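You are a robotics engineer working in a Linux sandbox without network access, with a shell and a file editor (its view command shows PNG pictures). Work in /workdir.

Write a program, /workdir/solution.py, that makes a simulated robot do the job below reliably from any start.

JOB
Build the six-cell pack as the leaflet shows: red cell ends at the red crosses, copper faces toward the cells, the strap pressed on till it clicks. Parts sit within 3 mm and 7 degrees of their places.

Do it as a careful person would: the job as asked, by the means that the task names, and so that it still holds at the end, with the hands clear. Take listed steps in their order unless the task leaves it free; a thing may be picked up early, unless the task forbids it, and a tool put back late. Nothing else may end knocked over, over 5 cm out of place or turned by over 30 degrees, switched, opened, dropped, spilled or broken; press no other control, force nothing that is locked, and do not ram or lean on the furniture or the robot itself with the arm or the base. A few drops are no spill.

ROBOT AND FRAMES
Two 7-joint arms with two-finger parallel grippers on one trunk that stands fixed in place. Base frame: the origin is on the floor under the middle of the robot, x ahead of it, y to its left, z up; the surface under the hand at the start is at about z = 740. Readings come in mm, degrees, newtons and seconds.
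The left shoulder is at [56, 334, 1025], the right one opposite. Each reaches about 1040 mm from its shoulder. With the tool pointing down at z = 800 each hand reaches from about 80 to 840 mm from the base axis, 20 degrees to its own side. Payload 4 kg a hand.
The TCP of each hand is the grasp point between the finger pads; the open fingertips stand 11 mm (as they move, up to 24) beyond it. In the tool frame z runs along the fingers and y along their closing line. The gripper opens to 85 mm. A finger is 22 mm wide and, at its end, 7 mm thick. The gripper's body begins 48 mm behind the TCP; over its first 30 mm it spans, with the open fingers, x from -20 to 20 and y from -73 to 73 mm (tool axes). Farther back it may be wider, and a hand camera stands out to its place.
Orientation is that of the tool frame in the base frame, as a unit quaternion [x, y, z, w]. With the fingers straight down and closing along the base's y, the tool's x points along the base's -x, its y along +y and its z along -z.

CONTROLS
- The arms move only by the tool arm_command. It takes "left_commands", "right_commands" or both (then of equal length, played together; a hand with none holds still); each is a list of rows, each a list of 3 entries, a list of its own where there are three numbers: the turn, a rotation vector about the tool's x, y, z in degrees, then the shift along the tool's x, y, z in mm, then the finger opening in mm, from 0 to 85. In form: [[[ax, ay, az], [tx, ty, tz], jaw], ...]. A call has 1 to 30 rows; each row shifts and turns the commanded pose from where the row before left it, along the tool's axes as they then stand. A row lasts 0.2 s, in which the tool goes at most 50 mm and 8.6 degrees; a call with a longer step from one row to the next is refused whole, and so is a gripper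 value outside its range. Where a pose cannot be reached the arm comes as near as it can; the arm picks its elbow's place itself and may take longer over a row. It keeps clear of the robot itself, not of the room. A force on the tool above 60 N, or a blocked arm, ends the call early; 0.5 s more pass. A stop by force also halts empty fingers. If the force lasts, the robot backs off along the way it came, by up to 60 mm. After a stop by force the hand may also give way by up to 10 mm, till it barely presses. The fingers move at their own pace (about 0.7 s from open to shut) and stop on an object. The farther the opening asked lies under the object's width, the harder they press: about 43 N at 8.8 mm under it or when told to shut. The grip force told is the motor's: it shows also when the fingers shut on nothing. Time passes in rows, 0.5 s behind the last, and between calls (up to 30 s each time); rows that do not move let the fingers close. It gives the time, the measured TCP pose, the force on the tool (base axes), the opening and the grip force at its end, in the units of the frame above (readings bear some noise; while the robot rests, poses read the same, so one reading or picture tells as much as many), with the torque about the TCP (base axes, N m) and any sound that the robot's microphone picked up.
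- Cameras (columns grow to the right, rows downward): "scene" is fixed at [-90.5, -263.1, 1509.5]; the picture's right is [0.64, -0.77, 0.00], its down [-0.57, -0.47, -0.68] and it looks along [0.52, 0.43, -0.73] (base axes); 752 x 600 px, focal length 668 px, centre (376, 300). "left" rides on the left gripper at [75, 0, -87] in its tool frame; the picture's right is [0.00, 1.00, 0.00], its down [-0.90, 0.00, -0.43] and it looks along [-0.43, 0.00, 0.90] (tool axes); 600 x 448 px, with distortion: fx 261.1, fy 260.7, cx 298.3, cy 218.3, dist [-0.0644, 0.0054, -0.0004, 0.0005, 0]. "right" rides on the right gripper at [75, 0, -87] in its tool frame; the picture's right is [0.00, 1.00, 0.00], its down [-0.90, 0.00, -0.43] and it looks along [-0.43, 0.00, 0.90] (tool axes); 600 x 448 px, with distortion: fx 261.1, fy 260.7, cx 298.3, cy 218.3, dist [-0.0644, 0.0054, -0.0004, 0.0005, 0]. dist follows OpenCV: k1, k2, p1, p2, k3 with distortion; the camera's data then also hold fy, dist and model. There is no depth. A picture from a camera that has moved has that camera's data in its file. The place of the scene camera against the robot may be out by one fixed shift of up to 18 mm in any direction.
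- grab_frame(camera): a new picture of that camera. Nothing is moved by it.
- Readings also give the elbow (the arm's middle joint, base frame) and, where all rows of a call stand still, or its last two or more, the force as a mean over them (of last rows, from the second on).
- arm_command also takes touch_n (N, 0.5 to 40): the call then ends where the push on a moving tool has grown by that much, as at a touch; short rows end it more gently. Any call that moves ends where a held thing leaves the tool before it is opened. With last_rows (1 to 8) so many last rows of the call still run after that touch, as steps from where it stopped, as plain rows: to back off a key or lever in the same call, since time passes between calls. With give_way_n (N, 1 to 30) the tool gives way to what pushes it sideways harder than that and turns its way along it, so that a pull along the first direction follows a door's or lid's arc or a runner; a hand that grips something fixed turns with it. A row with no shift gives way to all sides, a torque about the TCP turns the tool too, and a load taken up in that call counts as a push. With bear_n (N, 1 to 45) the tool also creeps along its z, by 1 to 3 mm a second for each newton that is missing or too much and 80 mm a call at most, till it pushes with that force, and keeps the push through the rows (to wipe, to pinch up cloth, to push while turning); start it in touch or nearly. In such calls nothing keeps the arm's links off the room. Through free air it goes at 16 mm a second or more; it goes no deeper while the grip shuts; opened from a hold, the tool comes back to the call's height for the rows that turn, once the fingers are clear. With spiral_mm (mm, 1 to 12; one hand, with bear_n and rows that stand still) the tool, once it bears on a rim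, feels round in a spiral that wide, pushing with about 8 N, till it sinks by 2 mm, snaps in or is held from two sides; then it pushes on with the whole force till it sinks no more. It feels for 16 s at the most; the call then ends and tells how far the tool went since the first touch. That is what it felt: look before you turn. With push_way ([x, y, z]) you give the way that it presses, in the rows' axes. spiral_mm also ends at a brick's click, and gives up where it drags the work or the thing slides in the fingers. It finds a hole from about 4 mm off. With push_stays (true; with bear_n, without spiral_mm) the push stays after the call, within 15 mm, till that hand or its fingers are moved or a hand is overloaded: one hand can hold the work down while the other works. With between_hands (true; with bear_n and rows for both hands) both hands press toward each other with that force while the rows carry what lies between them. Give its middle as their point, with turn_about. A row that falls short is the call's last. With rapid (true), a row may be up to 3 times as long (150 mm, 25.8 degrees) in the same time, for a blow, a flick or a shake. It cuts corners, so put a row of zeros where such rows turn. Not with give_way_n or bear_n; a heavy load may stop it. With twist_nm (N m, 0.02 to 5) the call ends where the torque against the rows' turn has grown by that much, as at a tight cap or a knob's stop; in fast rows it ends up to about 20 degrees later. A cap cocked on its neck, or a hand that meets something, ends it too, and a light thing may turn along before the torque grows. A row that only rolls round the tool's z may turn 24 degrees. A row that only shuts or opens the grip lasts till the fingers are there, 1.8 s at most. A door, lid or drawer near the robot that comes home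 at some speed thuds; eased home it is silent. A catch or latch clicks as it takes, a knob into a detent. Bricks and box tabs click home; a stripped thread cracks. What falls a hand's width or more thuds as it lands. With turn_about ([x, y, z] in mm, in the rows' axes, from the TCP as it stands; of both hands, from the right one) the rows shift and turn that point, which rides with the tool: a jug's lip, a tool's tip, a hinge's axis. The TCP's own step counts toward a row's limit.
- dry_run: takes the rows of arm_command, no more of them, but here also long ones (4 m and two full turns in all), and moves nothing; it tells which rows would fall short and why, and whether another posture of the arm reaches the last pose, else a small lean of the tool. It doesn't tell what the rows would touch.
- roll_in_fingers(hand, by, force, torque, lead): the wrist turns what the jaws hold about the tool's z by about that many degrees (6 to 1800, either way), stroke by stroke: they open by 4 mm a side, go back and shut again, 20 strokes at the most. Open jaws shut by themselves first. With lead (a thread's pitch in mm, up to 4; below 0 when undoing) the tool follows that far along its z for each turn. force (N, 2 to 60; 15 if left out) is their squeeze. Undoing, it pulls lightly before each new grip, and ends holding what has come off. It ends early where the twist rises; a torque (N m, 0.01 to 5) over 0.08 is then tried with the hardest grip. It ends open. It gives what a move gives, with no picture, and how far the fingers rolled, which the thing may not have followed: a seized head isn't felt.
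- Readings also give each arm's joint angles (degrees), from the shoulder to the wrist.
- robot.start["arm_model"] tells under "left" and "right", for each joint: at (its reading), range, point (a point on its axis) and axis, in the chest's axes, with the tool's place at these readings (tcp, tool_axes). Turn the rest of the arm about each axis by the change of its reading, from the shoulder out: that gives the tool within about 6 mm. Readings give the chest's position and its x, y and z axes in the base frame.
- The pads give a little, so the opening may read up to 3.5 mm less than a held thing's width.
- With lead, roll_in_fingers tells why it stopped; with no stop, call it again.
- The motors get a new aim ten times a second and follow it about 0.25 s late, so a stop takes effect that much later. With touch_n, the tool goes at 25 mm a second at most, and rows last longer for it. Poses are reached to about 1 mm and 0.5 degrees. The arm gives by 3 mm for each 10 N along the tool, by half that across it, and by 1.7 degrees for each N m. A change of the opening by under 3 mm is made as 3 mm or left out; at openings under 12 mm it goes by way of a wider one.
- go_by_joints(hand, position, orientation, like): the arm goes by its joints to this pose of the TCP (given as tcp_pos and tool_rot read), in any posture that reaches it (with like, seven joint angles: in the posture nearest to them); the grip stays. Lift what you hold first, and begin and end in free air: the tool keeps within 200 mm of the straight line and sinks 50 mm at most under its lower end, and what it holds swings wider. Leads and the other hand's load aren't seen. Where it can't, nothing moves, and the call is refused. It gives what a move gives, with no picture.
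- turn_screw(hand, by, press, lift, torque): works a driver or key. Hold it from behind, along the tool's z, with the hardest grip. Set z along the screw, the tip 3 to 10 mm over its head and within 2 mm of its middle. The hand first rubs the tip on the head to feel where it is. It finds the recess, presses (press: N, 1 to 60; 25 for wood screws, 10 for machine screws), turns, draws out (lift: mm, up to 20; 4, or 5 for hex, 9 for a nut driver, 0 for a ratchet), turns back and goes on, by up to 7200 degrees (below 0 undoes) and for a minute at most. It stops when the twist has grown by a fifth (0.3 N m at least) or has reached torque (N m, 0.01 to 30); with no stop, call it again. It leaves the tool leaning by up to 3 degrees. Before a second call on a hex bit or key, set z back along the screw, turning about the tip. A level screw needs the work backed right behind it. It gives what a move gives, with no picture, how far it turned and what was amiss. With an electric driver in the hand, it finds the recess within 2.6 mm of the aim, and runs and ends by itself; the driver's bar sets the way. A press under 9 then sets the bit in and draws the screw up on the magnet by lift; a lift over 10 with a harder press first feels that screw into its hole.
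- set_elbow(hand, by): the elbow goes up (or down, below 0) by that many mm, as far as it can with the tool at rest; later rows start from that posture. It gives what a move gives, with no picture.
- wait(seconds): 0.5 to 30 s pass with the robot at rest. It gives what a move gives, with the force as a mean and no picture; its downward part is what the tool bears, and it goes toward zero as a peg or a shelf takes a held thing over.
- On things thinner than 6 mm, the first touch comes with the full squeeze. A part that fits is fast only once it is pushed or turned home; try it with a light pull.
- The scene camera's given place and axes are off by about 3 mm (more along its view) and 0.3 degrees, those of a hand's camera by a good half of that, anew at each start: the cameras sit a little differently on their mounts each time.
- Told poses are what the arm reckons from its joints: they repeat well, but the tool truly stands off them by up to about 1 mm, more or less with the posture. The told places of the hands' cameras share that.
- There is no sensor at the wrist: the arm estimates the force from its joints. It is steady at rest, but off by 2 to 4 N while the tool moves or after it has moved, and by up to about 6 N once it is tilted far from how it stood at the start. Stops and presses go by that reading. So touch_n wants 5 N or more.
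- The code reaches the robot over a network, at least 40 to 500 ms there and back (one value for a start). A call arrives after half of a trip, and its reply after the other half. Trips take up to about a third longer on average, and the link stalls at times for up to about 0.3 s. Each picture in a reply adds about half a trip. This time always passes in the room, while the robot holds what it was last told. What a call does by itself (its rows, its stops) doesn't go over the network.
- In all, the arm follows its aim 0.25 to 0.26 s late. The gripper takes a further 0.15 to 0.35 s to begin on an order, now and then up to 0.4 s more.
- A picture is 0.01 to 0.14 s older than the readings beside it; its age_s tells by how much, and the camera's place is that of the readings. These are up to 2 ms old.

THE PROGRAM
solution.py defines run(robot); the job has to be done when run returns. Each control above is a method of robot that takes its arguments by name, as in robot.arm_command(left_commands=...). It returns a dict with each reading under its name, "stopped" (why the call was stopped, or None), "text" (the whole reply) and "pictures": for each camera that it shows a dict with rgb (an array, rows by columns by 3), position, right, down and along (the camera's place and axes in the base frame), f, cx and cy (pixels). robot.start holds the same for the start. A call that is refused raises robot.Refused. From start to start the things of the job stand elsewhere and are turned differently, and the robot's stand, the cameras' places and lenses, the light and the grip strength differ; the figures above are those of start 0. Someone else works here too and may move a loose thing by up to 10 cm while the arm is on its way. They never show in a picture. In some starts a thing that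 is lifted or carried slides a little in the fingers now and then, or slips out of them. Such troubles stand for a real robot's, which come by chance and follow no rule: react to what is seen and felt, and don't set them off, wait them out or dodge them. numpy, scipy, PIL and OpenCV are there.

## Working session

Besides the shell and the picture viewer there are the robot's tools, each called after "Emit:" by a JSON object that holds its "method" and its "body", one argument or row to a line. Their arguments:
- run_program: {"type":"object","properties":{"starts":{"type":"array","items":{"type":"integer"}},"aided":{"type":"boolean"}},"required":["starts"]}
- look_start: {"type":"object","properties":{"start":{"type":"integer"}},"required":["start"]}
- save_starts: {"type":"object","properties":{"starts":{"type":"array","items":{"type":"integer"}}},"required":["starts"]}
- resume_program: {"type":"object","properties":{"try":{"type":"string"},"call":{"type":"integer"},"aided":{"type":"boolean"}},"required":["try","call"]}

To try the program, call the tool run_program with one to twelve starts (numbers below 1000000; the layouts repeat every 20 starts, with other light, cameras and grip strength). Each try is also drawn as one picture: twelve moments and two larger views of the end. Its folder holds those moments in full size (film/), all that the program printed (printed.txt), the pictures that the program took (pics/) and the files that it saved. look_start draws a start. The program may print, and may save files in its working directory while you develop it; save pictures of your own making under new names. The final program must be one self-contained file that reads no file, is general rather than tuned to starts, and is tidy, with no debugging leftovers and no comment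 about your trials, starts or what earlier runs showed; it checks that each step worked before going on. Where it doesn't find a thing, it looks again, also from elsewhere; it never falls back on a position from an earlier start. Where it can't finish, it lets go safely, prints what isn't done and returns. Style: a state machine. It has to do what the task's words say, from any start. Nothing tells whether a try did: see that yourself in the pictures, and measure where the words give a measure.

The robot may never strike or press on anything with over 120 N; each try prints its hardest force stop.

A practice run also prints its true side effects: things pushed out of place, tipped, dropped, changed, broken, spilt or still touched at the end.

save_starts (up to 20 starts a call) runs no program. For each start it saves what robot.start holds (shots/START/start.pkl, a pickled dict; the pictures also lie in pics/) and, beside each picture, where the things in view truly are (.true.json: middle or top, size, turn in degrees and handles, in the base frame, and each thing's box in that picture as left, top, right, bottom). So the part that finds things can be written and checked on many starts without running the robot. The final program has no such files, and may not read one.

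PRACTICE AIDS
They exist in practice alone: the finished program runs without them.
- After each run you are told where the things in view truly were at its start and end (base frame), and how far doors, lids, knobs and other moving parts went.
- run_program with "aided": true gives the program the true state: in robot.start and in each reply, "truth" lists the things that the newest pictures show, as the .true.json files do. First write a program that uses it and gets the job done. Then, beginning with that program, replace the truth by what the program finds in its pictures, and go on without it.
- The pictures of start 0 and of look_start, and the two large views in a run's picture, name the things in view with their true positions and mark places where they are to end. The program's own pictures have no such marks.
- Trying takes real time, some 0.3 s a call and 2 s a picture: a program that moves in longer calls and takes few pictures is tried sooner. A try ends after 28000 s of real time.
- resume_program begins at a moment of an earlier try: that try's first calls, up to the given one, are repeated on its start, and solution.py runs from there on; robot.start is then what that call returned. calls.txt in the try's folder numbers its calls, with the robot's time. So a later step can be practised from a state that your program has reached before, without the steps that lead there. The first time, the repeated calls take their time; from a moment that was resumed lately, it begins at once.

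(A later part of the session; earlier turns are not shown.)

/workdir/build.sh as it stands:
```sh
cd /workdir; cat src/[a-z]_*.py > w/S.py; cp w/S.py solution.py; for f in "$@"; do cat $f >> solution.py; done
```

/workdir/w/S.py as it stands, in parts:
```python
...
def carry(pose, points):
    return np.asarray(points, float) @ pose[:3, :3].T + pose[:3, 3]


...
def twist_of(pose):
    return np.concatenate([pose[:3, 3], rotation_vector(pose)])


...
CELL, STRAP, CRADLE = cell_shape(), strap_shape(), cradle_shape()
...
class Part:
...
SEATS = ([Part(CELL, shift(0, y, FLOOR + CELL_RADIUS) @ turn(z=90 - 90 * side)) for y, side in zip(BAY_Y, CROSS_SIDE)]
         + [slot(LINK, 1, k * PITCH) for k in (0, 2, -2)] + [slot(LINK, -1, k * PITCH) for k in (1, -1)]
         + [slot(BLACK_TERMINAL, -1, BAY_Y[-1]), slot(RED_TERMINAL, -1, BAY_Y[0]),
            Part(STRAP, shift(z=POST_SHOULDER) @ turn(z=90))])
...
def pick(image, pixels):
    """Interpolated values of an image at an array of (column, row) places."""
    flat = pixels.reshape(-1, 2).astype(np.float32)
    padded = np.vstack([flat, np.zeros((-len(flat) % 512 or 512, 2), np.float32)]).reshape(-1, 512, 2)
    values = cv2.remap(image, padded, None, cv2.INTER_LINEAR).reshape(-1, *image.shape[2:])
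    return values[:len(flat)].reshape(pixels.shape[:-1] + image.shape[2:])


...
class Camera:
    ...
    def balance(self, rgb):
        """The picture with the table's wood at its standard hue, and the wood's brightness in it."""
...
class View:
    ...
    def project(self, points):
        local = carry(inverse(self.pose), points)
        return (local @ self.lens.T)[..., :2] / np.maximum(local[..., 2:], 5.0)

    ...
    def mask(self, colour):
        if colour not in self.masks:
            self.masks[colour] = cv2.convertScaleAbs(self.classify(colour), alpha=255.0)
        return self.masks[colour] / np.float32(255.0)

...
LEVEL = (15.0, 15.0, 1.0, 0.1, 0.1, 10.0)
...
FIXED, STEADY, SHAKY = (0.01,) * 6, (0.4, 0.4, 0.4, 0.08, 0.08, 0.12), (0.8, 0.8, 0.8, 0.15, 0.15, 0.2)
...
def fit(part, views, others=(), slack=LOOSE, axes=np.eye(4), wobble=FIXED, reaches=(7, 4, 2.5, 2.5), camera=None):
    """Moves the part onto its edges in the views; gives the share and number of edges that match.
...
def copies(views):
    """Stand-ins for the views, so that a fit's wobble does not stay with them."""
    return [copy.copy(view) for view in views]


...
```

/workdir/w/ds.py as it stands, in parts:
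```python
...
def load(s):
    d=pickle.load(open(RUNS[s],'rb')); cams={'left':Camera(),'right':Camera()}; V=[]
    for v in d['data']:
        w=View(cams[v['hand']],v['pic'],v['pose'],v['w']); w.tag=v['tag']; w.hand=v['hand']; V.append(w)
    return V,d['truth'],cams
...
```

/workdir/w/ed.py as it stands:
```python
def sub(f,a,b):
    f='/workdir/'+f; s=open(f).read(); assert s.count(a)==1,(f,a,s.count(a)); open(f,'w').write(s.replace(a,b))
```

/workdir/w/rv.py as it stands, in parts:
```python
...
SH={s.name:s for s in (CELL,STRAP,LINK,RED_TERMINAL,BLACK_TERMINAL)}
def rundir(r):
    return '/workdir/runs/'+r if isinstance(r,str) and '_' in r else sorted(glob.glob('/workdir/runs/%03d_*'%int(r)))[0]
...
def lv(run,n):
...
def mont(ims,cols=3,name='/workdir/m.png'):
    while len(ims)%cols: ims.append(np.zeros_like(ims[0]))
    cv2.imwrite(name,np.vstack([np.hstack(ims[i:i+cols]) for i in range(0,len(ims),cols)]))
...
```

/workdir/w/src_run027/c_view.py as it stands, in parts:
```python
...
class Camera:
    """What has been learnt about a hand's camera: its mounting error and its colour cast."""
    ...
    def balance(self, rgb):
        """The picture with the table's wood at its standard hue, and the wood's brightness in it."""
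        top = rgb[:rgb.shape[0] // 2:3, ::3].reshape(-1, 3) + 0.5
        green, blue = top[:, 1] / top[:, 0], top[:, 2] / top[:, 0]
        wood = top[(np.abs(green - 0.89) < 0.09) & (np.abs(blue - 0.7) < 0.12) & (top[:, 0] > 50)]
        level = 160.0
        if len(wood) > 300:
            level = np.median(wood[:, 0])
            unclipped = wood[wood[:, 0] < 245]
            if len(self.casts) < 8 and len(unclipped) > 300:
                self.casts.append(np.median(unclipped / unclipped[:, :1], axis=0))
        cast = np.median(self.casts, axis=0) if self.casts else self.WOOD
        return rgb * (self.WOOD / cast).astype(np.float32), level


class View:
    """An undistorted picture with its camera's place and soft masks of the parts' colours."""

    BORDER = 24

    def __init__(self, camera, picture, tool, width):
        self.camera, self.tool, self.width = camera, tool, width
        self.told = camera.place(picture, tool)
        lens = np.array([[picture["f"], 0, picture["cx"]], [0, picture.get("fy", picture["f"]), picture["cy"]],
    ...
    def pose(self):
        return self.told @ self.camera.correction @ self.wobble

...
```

```bash
cd /workdir; grep -n "fit cradle\|cam \|find cradle\|sits\|STATE \(verify\|search\|follow\|survey\)" runs/028_start164/log.txt | cut -c1-170; tail -5 runs/028_start164/log.txt | cut -c1-170; grep -n "view" runs/028_start164/log.txt | sed -n 48,56p
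```

```text
1:[   0.0] STATE survey
17:[  86.2]     find cradle [('0.77', [513, 40, 756])]
38:[ 143.7]     fit cradle 6 0.94 2285 at [512.7  39.7 758.8] d [-0.1  0.2 -0.2] [0. 0. 0.]
51:[ 198.6]     fit cradle 6 0.72 1049 at [512.8  40.7 759. ] d [ 0.1  1.  -0. ] [-0. -0.  0.]
52:[ 198.6]   cam [array([ 0.26,  0.02,  1.57, -0.11,  0.  ,  0.  ]), array([ 0.78, -0.06, -2.85, -0.14,  0.05, -0.  ])]
74:[ 250.0]     fit cradle 1 0.67 108 at [512.6  40.4 759.2] d [-0.2 -0.3  0.2] [ 0.  0. -0.]
75:[ 250.0]     fit cradle 1 0.13 21 at [512.7  49.3 759.1] d [-0.2 -0.4  0.1] [0. 0. 0.]
76:[ 250.0]     fit cradle 1 0.14 21 at [512.6  32.2 758.9] d [-0.2  0.5 -0. ] [-0. -0. -0.]
77:[ 250.0]     fit cradle 1 0.03 4 at [513.   59.4 758.9] d [ 0.2  0.7 -0.1] [-0.  -0.   0.7]
78:[ 250.0]     fit cradle 1 0.03 5 at [514.7  22.1 758.9] d [ 1.9 -0.7 -0. ] [-0.  -0.  -1.7]
79:[ 250.0]     fit cradle 1 0.03 6 at [518.7  70.  759.1] d [ 5.9  2.3 -0. ] [-0.  -0.   8.2]
80:[ 250.0]     fit cradle 1 0.05 13 at [515.9  18.  758.8] d [ 3.2  4.3 -0.1] [-0.  -0.  -0.7]
85:[ 267.2] STATE verify
88:[ 270.2]     fit cradle 1 0.71 105 at [512.9  40.6 758.8] d [ 0.2  0.2 -0.3] [-0.  -0.  -0.1]
89:[ 270.2]     fit cradle 1 0.13 20 at [512.8  49.1 759.2] d [ 0.2 -0.3 -0. ] [-0.  -0.  -0.2]
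90:[ 270.2]     fit cradle 1 0.04 13 at [522.   29.1 759.1] d [ 9.3 -2.3 -0. ] [-0.  -0.   5.6]
91:[ 270.2]     fit cradle 1 0.05 18 at [513.5  56.9 759.2] d [ 0.8 -1.5  0. ] [-0.   0.  -3.9]
92:[ 270.2]     fit cradle 1 0.07 13 at [516.5  25.8 759.1] d [3.9 3.4 0. ] [ 0.  -0.  -0.8]
93:[ 270.2]     fit cradle 1 0.04 7 at [511.6  64.9 759.3] d [-1.  -2.5  0. ] [-0.   0.  -6.9]
94:[ 270.2]     fit cradle 1 0.06 9 at [516.8  13.  759. ] d [ 4.2 -0.4 -0.1] [-0.  -0.  -0.8]
95:[ 270.2]     sits 0 True 0.86 31 fill 1.00 sense 0.83 off [ 1.   0.6  0.   0.  -0.   0.8]
110:[ 303.3]     fit cradle 1 0.62 69 at [512.6  40.4 758.9] d [-0.3 -0.2  0. ] [-0.  -0.  -0.1]
111:[ 303.3]     fit cradle 1 0.07 8 at [512.7  50.2 758.9] d [-0.2  0.6  0. ] [-0.  0.  0.]
112:[ 303.3]     fit cradle 1 0.51 56 at [512.6  40.4 758.9] d [-0.2  8.8  0.1] [-0.  -0.  -0.1]
113:[ 303.3]     fit cradle 1 0.04 15 at [514.6  60.2 758.9] d [1.7 1.6 0. ] [ 0.  -0.  -1.2]
114:[ 303.3]     fit cradle 1 0.07 13 at [514.2  23.  758.8] d [ 1.3  0.4 -0. ] [-0.   0.  -1.8]
115:[ 303.3]     fit cradle 1 0.02 6 at [514.9  73.2 758.9] d [2.  5.6 0. ] [ 0.   0.  -1.6]
116:[ 303.3]     fit cradle 1 0.12 13 at [514.2  15.9 758.8] d [1.4 2.3 0. ] [ 0.  -0.  -2.1]
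120:[ 318.3] STATE verify
123:[ 321.4]     fit cradle 1 0.69 107 at [512.9  40.7 758.6] d [ 0.3  0.3 -0.2] [ 0.  -0.   0.1]
124:[ 321.4]     fit cradle 1 0.68 105 at [512.9  40.6 758.6] d [ 0.3 -8.8 -0.3] [ 0.  -0.   0.1]
125:[ 321.4]     fit cradle 1 0.58 93 at [513.   40.6 758.6] d [ 0.4  9.2 -0.2] [ 0. -0.  0.]
126:[ 321.4]     fit cradle 1 0.02 18 at [515.7  61.2 758.9] d [3.1 2.7 0. ] [ 0.  -0.  -2.7]
127:[ 321.4]     fit cradle 1 0.06 21 at [514.2  23.2 758.8] d [ 1.7  0.8 -0. ] [ 0.   0.  -2.6]
128:[ 321.4]     fit cradle 1 0.07 21 at [516.1  78.4 759.1] d [ 3.4 11.   0.1] [-0.  -0.  -2.7]
129:[ 321.4]     fit cradle 1 0.12 26 at [513.5  16.4 758.9] d [1.  3.  0.1] [ 0.  -0.  -2.8]
130:[ 321.4]     sits 1 True 0.81 29 fill 1.00 sense 0.85 off [-0.7  0.2 -0.   0.   0.2  1.1]
145:[ 355.4]     fit cradle 1 0.60 101 at [512.8  40.8 758.8] d [-0.1  0.1  0.2] [-0. -0.  0.]
146:[ 355.4]     fit cradle 1 0.03 19 at [514.   56.1 758.8] d [1.  6.4 0.2] [ 0.   0.  -0.9]
147:[ 355.4]     fit cradle 1 0.14 26 at [512.8  31.5 758.7] d [-0.1 -0.2  0.1] [-0. -0.  0.]
148:[ 355.4]     fit cradle 1 0.03 13 at [514.6  56.7 758.9] d [ 1.6 -2.   0.2] [0.  0.  0.4]
149:[ 355.4]     fit cradle 1 0.06 12 at [515.4  22.3 758.5] d [ 2.5 -0.3 -0.1] [-0.  -0.  -1.4]
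150:[ 355.4]     fit cradle 1 0.06 11 at [512.4  66.5 758.7] d [-0.6 -1.2 -0. ] [-0.  -0.   1.1]
151:[ 355.4]     fit cradle 1 0.05 7 at [512.6  12.7 758.7] d [-0.3 -1.   0.1] [ 0.   0.  -3.6]
155:[ 371.1] STATE verify
158:[ 374.2]     fit cradle 1 0.55 81 at [513.2  41.  758.8] d [0.4 0.3 0. ] [-0. -0. -0.]
159:[ 374.2]     fit cradle 1 0.03 24 at [515.8  56.3 759. ] d [3.  6.6 0.2] [ 0.   0.  -0.9]
160:[ 374.2]     fit cradle 1 0.04 14 at [515.6  29.6 758.8] d [ 2.8 -2.2  0. ] [ 0.  -0.  -1.4]
161:[ 374.2]     fit cradle 1 0.04 28 at [516.   56.2 759. ] d [ 3.2 -2.5  0.2] [ 0.  0. -1.]
162:[ 374.2]     fit cradle 1 0.06 16 at [515.2  22.6 758.8] d [ 2.5 -0.1  0.1] [ 0.  -0.  -1.8]
163:[ 374.2]     fit cradle 1 0.05 13 at [516.2  66.1 759.1] d [ 3.3 -1.7  0.3] [-0.   0.  -1.5]
164:[ 374.2]     fit cradle 1 0.05 13 at [515.   13.8 758.8] d [2.3 0.  0.1] [ 0.   0.  -2.1]
165:[ 374.2]     sits 2 True 0.75 12 fill 1.00 sense 0.86 off [0.2 0.3 0.  0.  0.1 0. ]
196:[ 474.7]     fit cradle 1 0.58 66 at [512.9  40.9 758.8] d [-0.3 -0.1  0. ] [ 0. -0. -0.]
197:[ 474.7]     fit cradle 1 0.14 20 at [513.1  49.5 759. ] d [-0.1 -0.5  0.1] [-0.  -0.   0.1]
198:[ 474.7]     fit cradle 1 0.46 55 at [512.9  41.  758.8] d [-0.2  8.9 -0. ] [ 0. -0. -0.]
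199:[ 474.7]     fit cradle 1 0.05 10 at [513.2  51.  758.9] d [ 0.  -8.1  0. ] [-0.   0.   0.1]
200:[ 474.7]     fit cradle 1 0.09 18 at [512.8  23.9 758.7] d [-0.3  0.9 -0.1] [-0. -0. -3.]
201:[ 474.7]     fit cradle 1 0.09 13 at [516.   70.1 758.9] d [2.8 2.  0. ] [-0.  -0.  -4.3]
202:[ 474.7]     fit cradle 1 0.12 15 at [512.2  10.  758.7] d [-1.  -4.  -0.1] [ 0.  -0.  -3.3]
206:[ 490.3] STATE verify
209:[ 493.4]     fit cradle 1 0.67 99 at [513.1  41.  759. ] d [0.2 0.  0.1] [ 0. -0.  0.]
210:[ 493.4]     fit cradle 1 0.09 26 at [513.2  54.3 759. ] d [0.2 4.3 0.1] [-0.   0.  -0.2]
211:[ 493.4]     fit cradle 1 0.53 88 at [513.1  41.  758.9] d [0.2 9.  0.1] [-0. -0.  0.]
212:[ 493.4]     fit cradle 1 0.10 26 at [513.   54.4 759. ] d [ 0.  -4.5  0.2] [-0.   0.  -0.1]
213:[ 493.4]     fit cradle 1 0.09 31 at [514.8  24.7 758.7] d [ 1.9  1.7 -0.1] [-0.   0.  -1.9]
214:[ 493.4]     fit cradle 1 0.05 14 at [510.3  68.5 758.9] d [-2.7  0.6  0.1] [-0.   0.   3.3]
215:[ 493.4]     fit cradle 1 0.11 25 at [514.5  10.3 758.7] d [ 1.7 -3.6 -0. ] [-0.  -0.  -2.1]
216:[ 493.4]     sits 3 True 0.67 24 fill 1.00 sense 0.86 off [-0.8 -0.6  0.  -0.  -0.2 -0.2]
247:[ 574.7]     fit cradle 1 0.45 60 at [512.9  40.8 759.2] d [-0.3 -0.2  0.2] [-0.  -0.   0.1]
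248:[ 574.7]     fit cradle 1 0.12 22 at [512.9  49.9 759.1] d [-0.2 -0.1  0.1] [-0.  -0.   0.1]
249:[ 574.7]     fit cradle 1 0.13 27 at [513.   32.6 759. ] d [-0.1  0.6  0.1] [-0. -0. -0.]
250:[ 574.7]     fit cradle 1 0.10 18 at [510.2  58.7 759. ] d [-2.9 -0.3  0. ] [-0.  -0.   2.8]
251:[ 574.7]     fit cradle 1 0.05 18 at [513.5  22.5 759. ] d [ 0.5 -0.5  0. ] [-0.   0.  -0.6]
252:[ 574.7]     fit cradle 1 0.10 14 at [506.7  66.  759.1] d [-6.4 -2.   0.1] [-0.  -0.   5.5]
253:[ 574.7]     fit cradle 1 0.04 19 at [513.5  15.5 758.9] d [0.5 1.5 0. ] [ 0.  -0.  -0.8]
257:[ 590.0] STATE verify
260:[ 593.2]     fit cradle 1 0.36 51 at [513.2  41.  759.2] d [0.3 0.3 0. ] [-0.  -0.  -0.2]
261:[ 593.2]     fit cradle 1 0.05 17 at [512.5  51.7 759.6] d [-0.3  2.   0.4] [0.  0.  0.4]
262:[ 593.2]     fit cradle 1 0.09 29 at [513.3  33.  759.2] d [0.5 1.2 0.1] [-0.  -0.  -0.3]
263:[ 593.2]     fit cradle 1 0.07 19 at [510.5  58.8 759.1] d [-2.4  0.  -0.1] [ 0.  -0.   2.9]
264:[ 593.2]     fit cradle 1 0.05 24 at [513.5  22.4 759. ] d [ 0.7 -0.4 -0.1] [-0.   0.  -0.5]
265:[ 593.2]     fit cradle 1 0.12 17 at [507.2  67.3 759.2] d [-5.6 -0.5  0. ] [ 0.  -0.   6.5]
266:[ 593.2]     fit cradle 1 0.05 25 at [513.3  12.5 759.1] d [ 0.4 -1.2 -0. ] [-0.   0.  -0.1]
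267:[ 593.2] STATE search
274:[ 616.7]     fit cradle 3 0.45 184 at [513.3  41.6 758.8] d [ 0.5  0.9 -0.3] [ 0.  -0.  -0.2]
275:[ 616.7]     fit cradle 3 0.11 60 at [513.2  48.9 759.3] d [ 0.4 -0.9  0.1] [ 0.   0.  -0.3]
276:[ 616.7]     fit cradle 3 0.04 44 at [512.5  30.6 759. ] d [-0.3 -1.1 -0.1] [-0.  -0.  -0.7]
277:[ 616.7]     fit cradle 3 0.05 58 at [511.1  57.1 759.8] d [-1.8 -1.6  0.6] [-0.   0.  -3.4]
278:[ 616.7]     fit cradle 3 0.03 46 at [513.3  25.9 759.4] d [0.5 3.1 0.3] [ 0.   0.  -1.1]
279:[ 616.7]     fit cradle 3 0.04 26 at [512.1  65.3 759.4] d [-0.8 -2.5  0.2] [-0.  -0.  -3.1]
280:[ 616.7]     fit cradle 3 0.06 37 at [511.2  14.8 759.2] d [-1.6  1.1  0.1] [ 0.  -0.  -2.8]
281:[ 616.7] STATE follow_cradle
288:[ 634.5]     find cradle []
289:[ 634.5] STATE survey
305:[ 715.0]     find cradle []
[ 704.7]   view 70 left [340. -20. 971.] yaw 0 q 31 26 116
[ 709.7]   view 71 left [339. 150. 971.] yaw 0 q 7 10 141
[ 715.0]   view 72 left [376. 411. 971.] yaw 30 q -22 8 163
[ 715.0] STATE find_cradle
[ 715.0]     find cradle []
228:[ 526.5]   view 48 right [ 517. -144.  804.] yaw -180 q 23 41 -20
236:[ 545.8]   view 49 right [ 447. -124.  853.] yaw -90 q 12 33 46
238:[ 550.5]   view 50 right [ 516. -159.  828.] yaw -90 q 6 41 53
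244:[ 574.7]   view 51 right [513.   1. 808.] yaw -270 q 49 49 -109
258:[ 593.2]   view 52 right [513.   1. 832.] yaw 90 q 50 47 -110
268:[ 606.8]   view 53 right [502. -84. 910.] yaw 0 q 4 42 126
270:[ 612.1]   view 54 right [503.  86. 909.] yaw 0 q 26 53 118
272:[ 616.7]   view 55 right [442.   1. 910.] yaw 0 q 16 41 115
282:[ 624.3]   view 56 right [503. -45. 950.] yaw 0 q 9 41 125
```

```bash
cd /workdir/w; cat > t25.py <<'E'
from rv import *
ims=[]
for n in (16,24,52,54):
    v=lv('028_start164',n)
    print(n,v.d['hand'],'casts',np.round(v.d['casts'],2).tolist(),'level',v.level)
    img=np.clip(v.rgb*170/v.level,0,255).astype(np.uint8)[...,::-1]
    g=cv2.cvtColor((v.mask('grey')*255).astype(np.uint8),cv2.COLOR_GRAY2BGR)
    ims+= [cv2.resize(x,None,fx=.6,fy=.6,interpolation=cv2.INTER_AREA) for x in (img,g)]
    pts=carry(v.pack.pose,[(25,93,5),(25,-93,5),(0,-67,5),(60,0,0),(-55,0,0)])
    px=v.project(pts); print('  tints',np.round([pick(t,px) for t in v.tints],2).T.tolist())
mont(ims,4)
E
python t25.py
```

```text
16 left casts [[1.0, 0.9100000262260437, 0.7200000286102295], [1.0, 0.9100000262260437, 0.7300000190734863], [1.0, 0.9100000262260437, 0.7200000286102295], [1.0, 0.9100000262260437, 0.7200000286102295], [1.0, 0.9100000262260437, 0.7200000286102295], [1.0, 0.9100000262260437, 0.7300000190734863], [1.0, 0.9100000262260437, 0.7300000190734863], [1.0, 0.8999999761581421, 0.7200000286102295]] level 164.5
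  tints [[0.6700000166893005, 0.019999999552965164, 0.09000000357627869], [1.190000057220459, 0.019999999552965164, 0.05999999865889549], [1.090000033378601, 0.009999999776482582, 0.05999999865889549], [0.9200000166893005, 0.10000000149011612, 0.20000000298023224], [1.159999966621399, 0.10000000149011612, 0.17000000178813934]]
24 right casts [[1.0, 0.9800000190734863, 0.7799999713897705], [1.0, 0.9100000262260437, 0.6899999976158142], [1.0, 0.9100000262260437, 0.6899999976158142], [1.0, 0.8999999761581421, 0.6800000071525574], [1.0, 0.9100000262260437, 0.6800000071525574], [1.0, 0.9100000262260437, 0.6899999976158142], [1.0, 0.9200000166893005, 0.6899999976158142], [1.0, 0.8999999761581421, 0.6800000071525574]] level 105.5
  tints [[1.7200000286102295, -0.07999999821186066, -0.03999999910593033], [1.8300000429153442, -0.07999999821186066, -0.03999999910593033], [1.6399999856948853, -0.07999999821186066, -0.05000000074505806], [1.2899999618530273, 0.019999999552965164, 0.14000000059604645], [1.350000023841858, 0.009999999776482582, 0.10999999940395355]]
52 right casts [[1.0, 0.9800000190734863, 0.7799999713897705], [1.0, 0.9100000262260437, 0.6899999976158142], [1.0, 0.9100000262260437, 0.6899999976158142], [1.0, 0.8999999761581421, 0.6800000071525574], [1.0, 0.9100000262260437, 0.6800000071525574], [1.0, 0.9100000262260437, 0.6899999976158142], [1.0, 0.9200000166893005, 0.6899999976158142], [1.0, 0.8999999761581421, 0.6800000071525574]] level 111.5
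  tints [[1.25, -0.27000001072883606, 0.09000000357627869], [0.9700000286102295, -0.09000000357627869, -0.0], [0.7900000214576721, -0.09000000357627869, -0.009999999776482582], [1.4299999475479126, 0.0, 0.10999999940395355], [1.4199999570846558, -0.0, 0.10000000149011612]]
54 right casts [[1.0, 0.9800000190734863, 0.7799999713897705], [1.0, 0.9100000262260437, 0.6899999976158142], [1.0, 0.9100000262260437, 0.6899999976158142], [1.0, 0.8999999761581421, 0.6800000071525574], [1.0, 0.9100000262260437, 0.6800000071525574], [1.0, 0.9100000262260437, 0.6899999976158142], [1.0, 0.9200000166893005, 0.6899999976158142], [1.0, 0.8999999761581421, 0.6800000071525574]] level 130.5
  tints [[1.0800000429153442, -0.07999999821186066, -0.029999999329447746], [1.3600000143051147, -0.07999999821186066, -0.03999999910593033], [1.2300000190734863, -0.07999999821186066, -0.03999999910593033], [1.1699999570846558, -0.0, 0.12999999523162842], [1.1699999570846558, -0.009999999776482582, 0.10999999940395355]]
```

View /workdir/m.png

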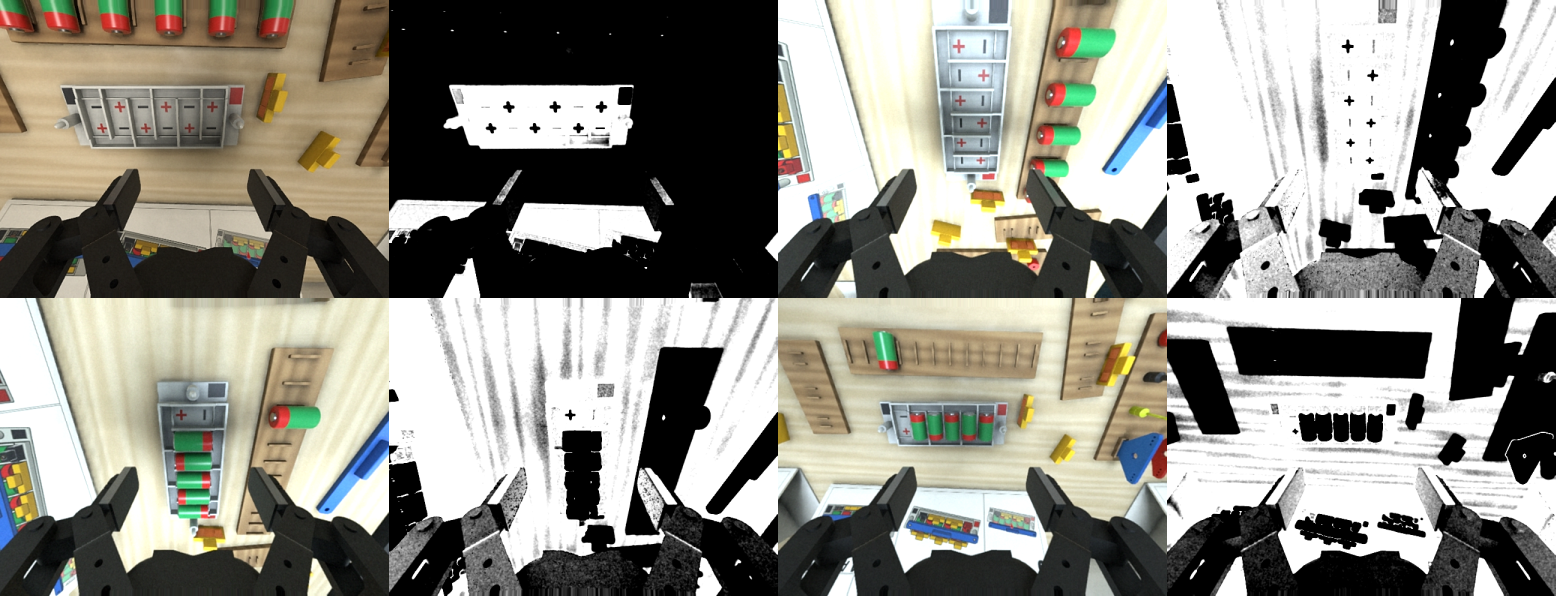

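```bash
cd /workdir/w; cat > t26.py <<'E'
import glob,cv2,numpy as np,json,sys,os
from scipy import ndimage
def mode(rgb):
    top = rgb[:rgb.shape[0] // 2:3, ::3].reshape(-1, 3) + 0.5
    top=top[(top[:,0]>50)&(top.max(axis=1)<245)]
    h=top[:,1:]/top[:,:1]
    H,_,_=np.histogram2d(*h.T,bins=(50,70),range=((0.65,1.15),(0.4,1.1)))
    H=ndimage.gaussian_filter(H,1.5)
    i,j=np.unravel_index(H.argmax(),H.shape); m=np.array([.655+.01*i,.405+.01*j])
    near=(np.abs(h-m)<(0.04,0.07)).all(axis=1)
    return np.median(h[near],axis=0),near.sum()/ (rgb.shape[0]//6*rgb.shape[1]//3),np.median(top[near,0])
rows=[]
seen=set()
for d in sorted(glob.glob('/workdir/runs/0[12]*_*')):
    s=d.split('start')[1]
    if s in seen: continue
    for hand in ('left','right'):
        fs=sorted(glob.glob(d+'/pics/*_%s.png'%hand))[1:9]
        if len(fs)<8: continue
        seen.add(s)
        r=[mode(cv2.imread(f)[...,::-1].astype(np.float32)) for f in fs]
        c=np.array([x[0] for x in r]); med=np.median(c,axis=0)
        rows.append((s,hand,med,np.abs(c-med).max(axis=0),min(x[1] for x in r),np.median([x[2] for x in r])))
print(len(rows))
a=np.array([r[2] for r in rows]); print('g',np.sort(a[:,0])[[0,1,2,3,-4,-3,-2,-1]].round(3),'b',np.sort(a[:,1])[[0,1,2,3,-4,-3,-2,-1]].round(3),a.mean(0),a.std(0))
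print('level',np.sort([r[5] for r in rows])[[0,1,2,-3,-2,-1]])
for r in rows:
    if r[3].max()>0.025 or r[4]<0.25 or np.abs(r[2]-(.89,.7)).max()>0.1: print(r[0],r[1],r[2].round(2),r[3].round(2),'%.2f'%r[4])
E
python t26.py
```

```text
108
g [0.824 0.842 0.842 0.843 0.95  0.968 0.976 1.012] b [0.577 0.625 0.629 0.632 0.81  0.832 0.844 0.855] [0.89688903 0.71338665] [0.02982958 0.04867002]
level [134.5 135.  138.  217.  221.5 222. ]
50 left [0.97 0.83] [0.   0.01] 0.48
52 right [0.82 0.58] [0.01 0.01] 0.49
68 left [0.84 0.64] [0.08 0.13] 0.07
111 left [0.9 0.7] [0.08 0.13] 0.14
129 left [0.95 0.81] [0.   0.01] 0.48
129 right [0.95 0.81] [0. 0.] 0.57
139 right [0.87 0.68] [0.1  0.15] 0.45
164 right [1.01 0.86] [0.   0.01] 0.42
166 right [0.98 0.84] [0.   0.01] 0.38
```

Emit:
{"method": "save_starts", "body": {
  "starts": [900,901,902,903,904,905,906,907,908,909,910,911,912,913,914,915,916,917,918,919]
}}

```text
shots/900: start.pkl, pics/000_scene.true.json, pics/000_right.true.json, pics/000_left.true.json
shots/901: start.pkl, pics/000_scene.true.json, pics/000_right.true.json, pics/000_left.true.json
shots/902: start.pkl, pics/000_scene.true.json, pics/000_right.true.json, pics/000_left.true.json
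shots/903: start.pkl, pics/000_scene.true.json, pics/000_right.true.json, pics/000_left.true.json
shots/904: start.pkl, pics/000_scene.true.json, pics/000_right.true.json, pics/000_left.true.json
shots/905: start.pkl, pics/000_scene.true.json, pics/000_right.true.json, pics/000_left.true.json
shots/906: start.pkl, pics/000_scene.true.json, pics/000_right.true.json, pics/000_left.true.json
shots/907: start.pkl, pics/000_scene.true.json, pics/000_right.true.json, pics/000_left.true.json
shots/908: start.pkl, pics/000_scene.true.json, pics/000_right.true.json, pics/000_left.true.json
shots/909: start.pkl, pics/000_scene.true.json, pics/000_right.true.json, pics/000_left.true.json
shots/910: start.pkl, pics/000_scene.true.json, pics/000_right.true.json, pics/000_left.true.json
shots/911: start.pkl, pics/000_scene.true.json, pics/000_right.true.json, pics/000_left.true.json
shots/912: start.pkl, pics/000_scene.true.json, pics/000_right.true.json, pics/000_left.true.json
shots/913: start.pkl, pics/000_scene.true.json, pics/000_right.true.json, pics/000_left.true.json
shots/914: start.pkl, pics/000_scene.true.json, pics/000_right.true.json, pics/000_left.true.json
shots/915: start.pkl, pics/000_scene.true.json, pics/000_right.true.json, pics/000_left.true.json
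shots/916: start.pkl, pics/000_scene.true.json, pics/000_right.true.json, pics/000_left.true.json
shots/917: start.pkl, pics/000_scene.true.json, pics/000_right.true.json, pics/000_left.true.json
shots/918: start.pkl, pics/000_scene.true.json, pics/000_right.true.json, pics/000_left.true.json
shots/919: start.pkl, pics/000_scene.true.json, pics/000_right.true.json, pics/000_left.true.json
```

```bash
cd /workdir/w; python - <<'E'
import re
s=open('t26.py').read()
a=s.index('    top=top[(top'); b=s.index('    return np.median(h[near]')
s=s[:a]+'''    top=top[top[:,0]>50]
    h=top[:,1:]/top[:,:1]
    near=(np.abs(h-np.median(h,axis=0))<(0.05,0.08)).all(axis=1)&(top.max(axis=1)<245)
'''+s[b:]
s=s.replace("r[3].max()>0.025","r[3].max()>0.02").replace("rows.append((s,hand,med,np.abs(c-med).max(axis=0),","rows.append((s+' v%d'%np.abs(c-med).max(axis=1).argmax(),hand,med,np.abs(c-med).max(axis=0),")
open('t26b.py','w').write(s)
E
python t26b.py
```

```text
108
g [0.824 0.842 0.842 0.845 0.95  0.968 0.976 1.012] b [0.577 0.625 0.629 0.632 0.81  0.832 0.843 0.855] [0.89683944 0.71330214] [0.02977074 0.04850978]
level [134.  135.  137.5 216.5 220.  221. ]
48 v7 left [0.94 0.75] [0.01 0.02] 0.49
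50 v0 left [0.97 0.83] [0.   0.01] 0.49
52 v4 right [0.82 0.58] [0.01 0.01] 0.49
68 v5 left [0.85 0.65] [0.06 0.15] 0.02
111 v5 left [0.9  0.71] [0.01 0.02] 0.08
118 v7 left [0.89 0.72] [0.01 0.02] 0.44
129 v0 left [0.95 0.81] [0.   0.01] 0.49
129 v7 right [0.95 0.81] [0. 0.] 0.57
139 v7 right [0.87 0.68] [0.1  0.15] 0.45
164 v0 right [1.01 0.85] [0.   0.01] 0.42
166 v6 right [0.98 0.84] [0.   0.01] 0.38
```

```bash
cd /workdir/w; python - <<'E'
from ed import sub
s=open('../src/c_view.py').read()
a=s.index('        """The picture with the table\'s wood at its standard hue'); b=s.index('class View:')
new='''        """The picture with the table's wood at its standard hue, and the wood's brightness in it.

        The near half of a picture shows mostly wood, so its middle hue tells the camera's cast.
        """
        near = rgb[:rgb.shape[0] // 2:3, ::3].reshape(-1, 3) + 0.5
        near = near[near[:, 0] > 40]
        hues = near / near[:, :1]
        if len(self.casts) < 8 and len(near) > 300:
            usual = (np.abs(hues - np.median(hues, axis=0)) < (1, 0.05, 0.08)).all(axis=1) & (near.max(axis=1) < 245)
            if usual.sum() > 300:
                self.casts.append(np.median(hues[usual], axis=0))
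        gains = self.WOOD / np.median(self.casts or [self.WOOD], axis=0)
        wood = near[(np.abs(hues * gains - self.WOOD) < (1, 0.09, 0.12)).all(axis=1), 0]
        return rgb * gains.astype(np.float32), np.median(wood) if len(wood) > 300 else 160.0


'''
open('../src/c_view.py','w').write(s[:a]+new+s[b:])
E
cd ..; bash build.sh; python w/lint.py; cd w; cat > t27.py <<'E'
from rv import *
import rv
run='028_start164'
cams={}
for n in range(1,56):
    d=pickle.load(open('%s/v%03d.pkl'%(rundir(run),n),'rb'))
    pic=dict(d['pic']); pic['rgb']=cv2.imdecode(pic['rgb'],1)
    cam=cams.setdefault(d['hand'],Camera()); 
    if n<21 or n>26: pass
    v=View(cam,pic,d['pose'],d['w'])
    if d['hand']=='right' and d['state']=='calibrate':
        cams.setdefault('cal',[]).append(v)
        if len(cams['cal'])==6:
            p=Part(CRADLE,d['pack']); print('cal',fit(p,copies(cams['cal']),[Part(SH[a],b) for a,b in d['loose']],(15.0,15.0,0.6,0.1,0.1,10.0),wobble=STEADY,reaches=(9,6,4,2.5,2.5),camera=cam),twist_of(cam.correction).round(2),np.round(cam.casts[-1],2),v.level)
    if d['state'] in('verify','search') :
        p=Part(CRADLE,d['pack']); fl=[SEATS[i] for i in d['filled']]+[SEATS[len(d['filled'])]]
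        print(n,d['state'],fit(p,[v],[Part(s.shape,p.pose@s.pose) for s in fl],LEVEL))
E
python t27.py
```

```text
undefined {}
attr? {}
unused []
long [] lines 2027
cal (0.9472788824610199, 2262) [ 0.36 -0.27  0.98 -0.2  -0.02 -0.04] [1.   1.01 0.85] 178.5
30 verify (0.9816176470588235, 239)
34 verify (0.951886591992229, 321)
38 verify (0.9706672175170419, 294)
45 verify (0.9378579003181335, 264)
52 verify (0.9366181207749195, 260)
53 search (0.6701698195042205, 213)
54 search (0.7217328519855596, 168)
55 search (0.7261538461538461, 137)
```

Emit:
{"method": "save_starts", "body": {
  "starts": [920,921,922,923,924,925,926,927,928,929,930,931,932,933,934,935,936,937,938,939]
}}

```text
shots/920: start.pkl, pics/000_scene.true.json, pics/000_right.true.json, pics/000_left.true.json
shots/921: start.pkl, pics/000_scene.true.json, pics/000_right.true.json, pics/000_left.true.json
shots/922: start.pkl, pics/000_scene.true.json, pics/000_right.true.json, pics/000_left.true.json
shots/923: start.pkl, pics/000_scene.true.json, pics/000_right.true.json, pics/000_left.true.json
shots/924: start.pkl, pics/000_scene.true.json, pics/000_right.true.json, pics/000_left.true.json
shots/925: start.pkl, pics/000_scene.true.json, pics/000_right.true.json, pics/000_left.true.json
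shots/926: start.pkl, pics/000_scene.true.json, pics/000_right.true.json, pics/000_left.true.json
shots/927: start.pkl, pics/000_scene.true.json, pics/000_right.true.json, pics/000_left.true.json
shots/928: start.pkl, pics/000_scene.true.json, pics/000_right.true.json, pics/000_left.true.json
shots/929: start.pkl, pics/000_scene.true.json, pics/000_right.true.json, pics/000_left.true.json
shots/930: start.pkl, pics/000_scene.true.json, pics/000_right.true.json, pics/000_left.true.json
shots/931: start.pkl, pics/000_scene.true.json, pics/000_right.true.json, pics/000_left.true.json
shots/932: start.pkl, pics/000_scene.true.json, pics/000_right.true.json, pics/000_left.true.json
shots/933: start.pkl, pics/000_scene.true.json, pics/000_right.true.json, pics/000_left.true.json
shots/934: start.pkl, pics/000_scene.true.json, pics/000_right.true.json, pics/000_left.true.json
shots/935: start.pkl, pics/000_scene.true.json, pics/000_right.true.json, pics/000_left.true.json
shots/936: start.pkl, pics/000_scene.true.json, pics/000_right.true.json, pics/000_left.true.json
shots/937: start.pkl, pics/000_scene.true.json, pics/000_right.true.json, pics/000_left.true.json
shots/938: start.pkl, pics/000_scene.true.json, pics/000_right.true.json, pics/000_left.true.json
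shots/939: start.pkl, pics/000_scene.true.json, pics/000_right.true.json, pics/000_left.true.json
```

Emit:
{"method": "save_starts", "body": {
  "starts": [940,941,942,943,944,945,946,947,948,949,950,951,952,953,954,955,956,957,958,959]
}}

```text
shots/940: start.pkl, pics/000_scene.true.json, pics/000_right.true.json, pics/000_left.true.json
shots/941: start.pkl, pics/000_scene.true.json, pics/000_right.true.json, pics/000_left.true.json
shots/942: start.pkl, pics/000_scene.true.json, pics/000_right.true.json, pics/000_left.true.json
shots/943: start.pkl, pics/000_scene.true.json, pics/000_right.true.json, pics/000_left.true.json
shots/944: start.pkl, pics/000_scene.true.json, pics/000_right.true.json, pics/000_left.true.json
shots/945: start.pkl, pics/000_scene.true.json, pics/000_right.true.json, pics/000_left.true.json
shots/946: start.pkl, pics/000_scene.true.json, pics/000_right.true.json, pics/000_left.true.json
shots/947: start.pkl, pics/000_scene.true.json, pics/000_right.true.json, pics/000_left.true.json
shots/948: start.pkl, pics/000_scene.true.json, pics/000_right.true.json, pics/000_left.true.json
shots/949: start.pkl, pics/000_scene.true.json, pics/000_right.true.json, pics/000_left.true.json
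shots/950: start.pkl, pics/000_scene.true.json, pics/000_right.true.json, pics/000_left.true.json
shots/951: start.pkl, pics/000_scene.true.json, pics/000_right.true.json, pics/000_left.true.json
shots/952: start.pkl, pics/000_scene.true.json, pics/000_right.true.json, pics/000_left.true.json
shots/953: start.pkl, pics/000_scene.true.json, pics/000_right.true.json, pics/000_left.true.json
shots/954: start.pkl, pics/000_scene.true.json, pics/000_right.true.json, pics/000_left.true.json
shots/955: start.pkl, pics/000_scene.true.json, pics/000_right.true.json, pics/000_left.true.json
shots/956: start.pkl, pics/000_scene.true.json, pics/000_right.true.json, pics/000_left.true.json
shots/957: start.pkl, pics/000_scene.true.json, pics/000_right.true.json, pics/000_left.true.json
shots/958: start.pkl, pics/000_scene.true.json, pics/000_right.true.json, pics/000_left.true.json
shots/959: start.pkl, pics/000_scene.true.json, pics/000_right.true.json, pics/000_left.true.json
```

Emit:
{"method": "save_starts", "body": {
  "starts": [960,961,962,963,964,965,966,967,968,969,970,971,972,973,974,975,976,977,978,979]
}}

```text
shots/960: start.pkl, pics/000_scene.true.json, pics/000_right.true.json, pics/000_left.true.json
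shots/961: start.pkl, pics/000_scene.true.json, pics/000_right.true.json, pics/000_left.true.json
shots/962: start.pkl, pics/000_scene.true.json, pics/000_right.true.json, pics/000_left.true.json
shots/963: start.pkl, pics/000_scene.true.json, pics/000_right.true.json, pics/000_left.true.json
shots/964: start.pkl, pics/000_scene.true.json, pics/000_right.true.json, pics/000_left.true.json
shots/965: start.pkl, pics/000_scene.true.json, pics/000_right.true.json, pics/000_left.true.json
shots/966: start.pkl, pics/000_scene.true.json, pics/000_right.true.json, pics/000_left.true.json
shots/967: start.pkl, pics/000_scene.true.json, pics/000_right.true.json, pics/000_left.true.json
shots/968: start.pkl, pics/000_scene.true.json, pics/000_right.true.json, pics/000_left.true.json
shots/969: start.pkl, pics/000_scene.true.json, pics/000_right.true.json, pics/000_left.true.json
shots/970: start.pkl, pics/000_scene.true.json, pics/000_right.true.json, pics/000_left.true.json
shots/971: start.pkl, pics/000_scene.true.json, pics/000_right.true.json, pics/000_left.true.json
shots/972: start.pkl, pics/000_scene.true.json, pics/000_right.true.json, pics/000_left.true.json
shots/973: start.pkl, pics/000_scene.true.json, pics/000_right.true.json, pics/000_left.true.json
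shots/974: start.pkl, pics/000_scene.true.json, pics/000_right.true.json, pics/000_left.true.json
shots/975: start.pkl, pics/000_scene.true.json, pics/000_right.true.json, pics/000_left.true.json
shots/976: start.pkl, pics/000_scene.true.json, pics/000_right.true.json, pics/000_left.true.json
shots/977: start.pkl, pics/000_scene.true.json, pics/000_right.true.json, pics/000_left.true.json
shots/978: start.pkl, pics/000_scene.true.json, pics/000_right.true.json, pics/000_left.true.json
shots/979: start.pkl, pics/000_scene.true.json, pics/000_right.true.json, pics/000_left.true.json
```

Emit:
{"method": "save_starts", "body": {
  "starts": [980,981,982,983,984,985,986,987,988,989,990,991,992,993,994,995,996,997,998,999]
}}

```text
shots/980: start.pkl, pics/000_scene.true.json, pics/000_right.true.json, pics/000_left.true.json
shots/981: start.pkl, pics/000_scene.true.json, pics/000_right.true.json, pics/000_left.true.json
shots/982: start.pkl, pics/000_scene.true.json, pics/000_right.true.json, pics/000_left.true.json
shots/983: start.pkl, pics/000_scene.true.json, pics/000_right.true.json, pics/000_left.true.json
shots/984: start.pkl, pics/000_scene.true.json, pics/000_right.true.json, pics/000_left.true.json
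shots/985: start.pkl, pics/000_scene.true.json, pics/000_right.true.json, pics/000_left.true.json
shots/986: start.pkl, pics/000_scene.true.json, pics/000_right.true.json, pics/000_left.true.json
shots/987: start.pkl, pics/000_scene.true.json, pics/000_right.true.json, pics/000_left.true.json
shots/988: start.pkl, pics/000_scene.true.json, pics/000_right.true.json, pics/000_left.true.json
shots/989: start.pkl, pics/000_scene.true.json, pics/000_right.true.json, pics/000_left.true.json
shots/990: start.pkl, pics/000_scene.true.json, pics/000_right.true.json, pics/000_left.true.json
shots/991: start.pkl, pics/000_scene.true.json, pics/000_right.true.json, pics/000_left.true.json
shots/992: start.pkl, pics/000_scene.true.json, pics/000_right.true.json, pics/000_left.true.json
shots/993: start.pkl, pics/000_scene.true.json, pics/000_right.true.json, pics/000_left.true.json
shots/994: start.pkl, pics/000_scene.true.json, pics/000_right.true.json, pics/000_left.true.json
shots/995: start.pkl, pics/000_scene.true.json, pics/000_right.true.json, pics/000_left.true.json
shots/996: start.pkl, pics/000_scene.true.json, pics/000_right.true.json, pics/000_left.true.json
shots/997: start.pkl, pics/000_scene.true.json, pics/000_right.true.json, pics/000_left.true.json
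shots/998: start.pkl, pics/000_scene.true.json, pics/000_right.true.json, pics/000_left.true.json
shots/999: start.pkl, pics/000_scene.true.json, pics/000_right.true.json, pics/000_left.true.json
```

```bash
cd /workdir/w; cat > t28.py <<'E'
from S import *
import pickle,glob
rows=[]
def stats(rgb):
    cam=Camera(); bal,level=cam.balance(rgb.astype(np.float32))
    g=rgb.astype(np.float32).mean(axis=2)
    hand=g[400:440,270:330]
    lap=cv2.Laplacian(g,cv2.CV_32F)
    top=g[:200]; noise=np.median(np.abs(lap[:200]))/np.median(top)*100
    g1=cv2.GaussianBlur(g,(0,0),0.6); g2=cv2.GaussianBlur(g,(0,0),2.0)
    m=lambda a:np.hypot(cv2.Sobel(a,5,1,0),cv2.Sobel(a,5,0,1))
    sharp=np.percentile(m(g1)[240:],99.5)/np.percentile(m(g2)[240:],99.5)
    return (*cam.casts[0][1:],level,np.median(hand)/level,noise,sharp,(rgb[:224].max(axis=2)>250).mean())
def table(files):
    return [(s,h,stats(cv2.imread(f)[...,::-1])) for s,h,f in files]
new=table([(s,h,'/workdir/shots/%d/pics/000_%s.png'%(s,h)) for s in range(900,1000) for h in('left','right')])
seen={d.split('start')[1]:d for d in sorted(glob.glob('/workdir/runs/0[12]*_*')) if int(d.split('/')[-1][:3])>=22}
old=table([(s,h,d+'/pics/000_%s.png'%h) for s,d in seen.items() for h in('left','right')])
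for k,name in enumerate('g b level hand noise sharp clip'.split()):
    o=[r[2][k] for r in old]; r=sorted(new,key=lambda r:r[2][k])
    f=lambda r:'%d%s %.2f'%(r[0],r[1][0],r[2][k])
    print(name,'tested %.2f..%.2f |'%(min(o),max(o)),*map(f,r[:4]),'...',*map(f,r[-4:]),sep='  ')
E
python t28.py
```

```text
g  tested 0.84..1.01 |  901r 0.79  962r 0.81  920l 0.83  949r 0.83  ...  921r 0.96  972l 0.96  998l 0.96  954l 0.97
b  tested 0.62..0.85 |  901r 0.57  962r 0.59  981r 0.59  949r 0.61  ...  972l 0.81  998l 0.83  988l 0.83  954l 0.83
level  tested 135.50..248.50 |  974r 123.50  995r 125.50  958r 128.50  921l 132.50  ...  944r 218.50  945l 218.50  901l 221.50  916r 225.50
hand  tested 0.11..0.32 |  950l 0.10  950r 0.10  965r 0.11  951r 0.11  ...  913r 0.29  922r 0.30  922l 0.33  900l 0.33
noise  tested 1.28..5.35 |  945l 1.04  965r 1.16  955r 1.17  900r 1.22  ...  958l 4.89  949l 4.93  973r 4.97  973l 4.97
sharp  tested 1.64..2.25 |  996r 1.56  956r 1.64  969r 1.65  972l 1.66  ...  983l 2.27  945r 2.27  900l 2.28  936r 2.31
clip  tested 0.00..0.44 |  903l 0.00  905l 0.00  906l 0.00  907r 0.00  ...  980l 0.11  955r 0.16  915r 0.17  901l 0.26
```

```bash
cd /workdir; bash build.sh w/dev.py; cat w/lg.sh
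```

```text
# lg.sh rundir
sed 's/  */ /g; s/\[ /[/g; s/STATE //' /workdir/runs/$1/log.txt
```

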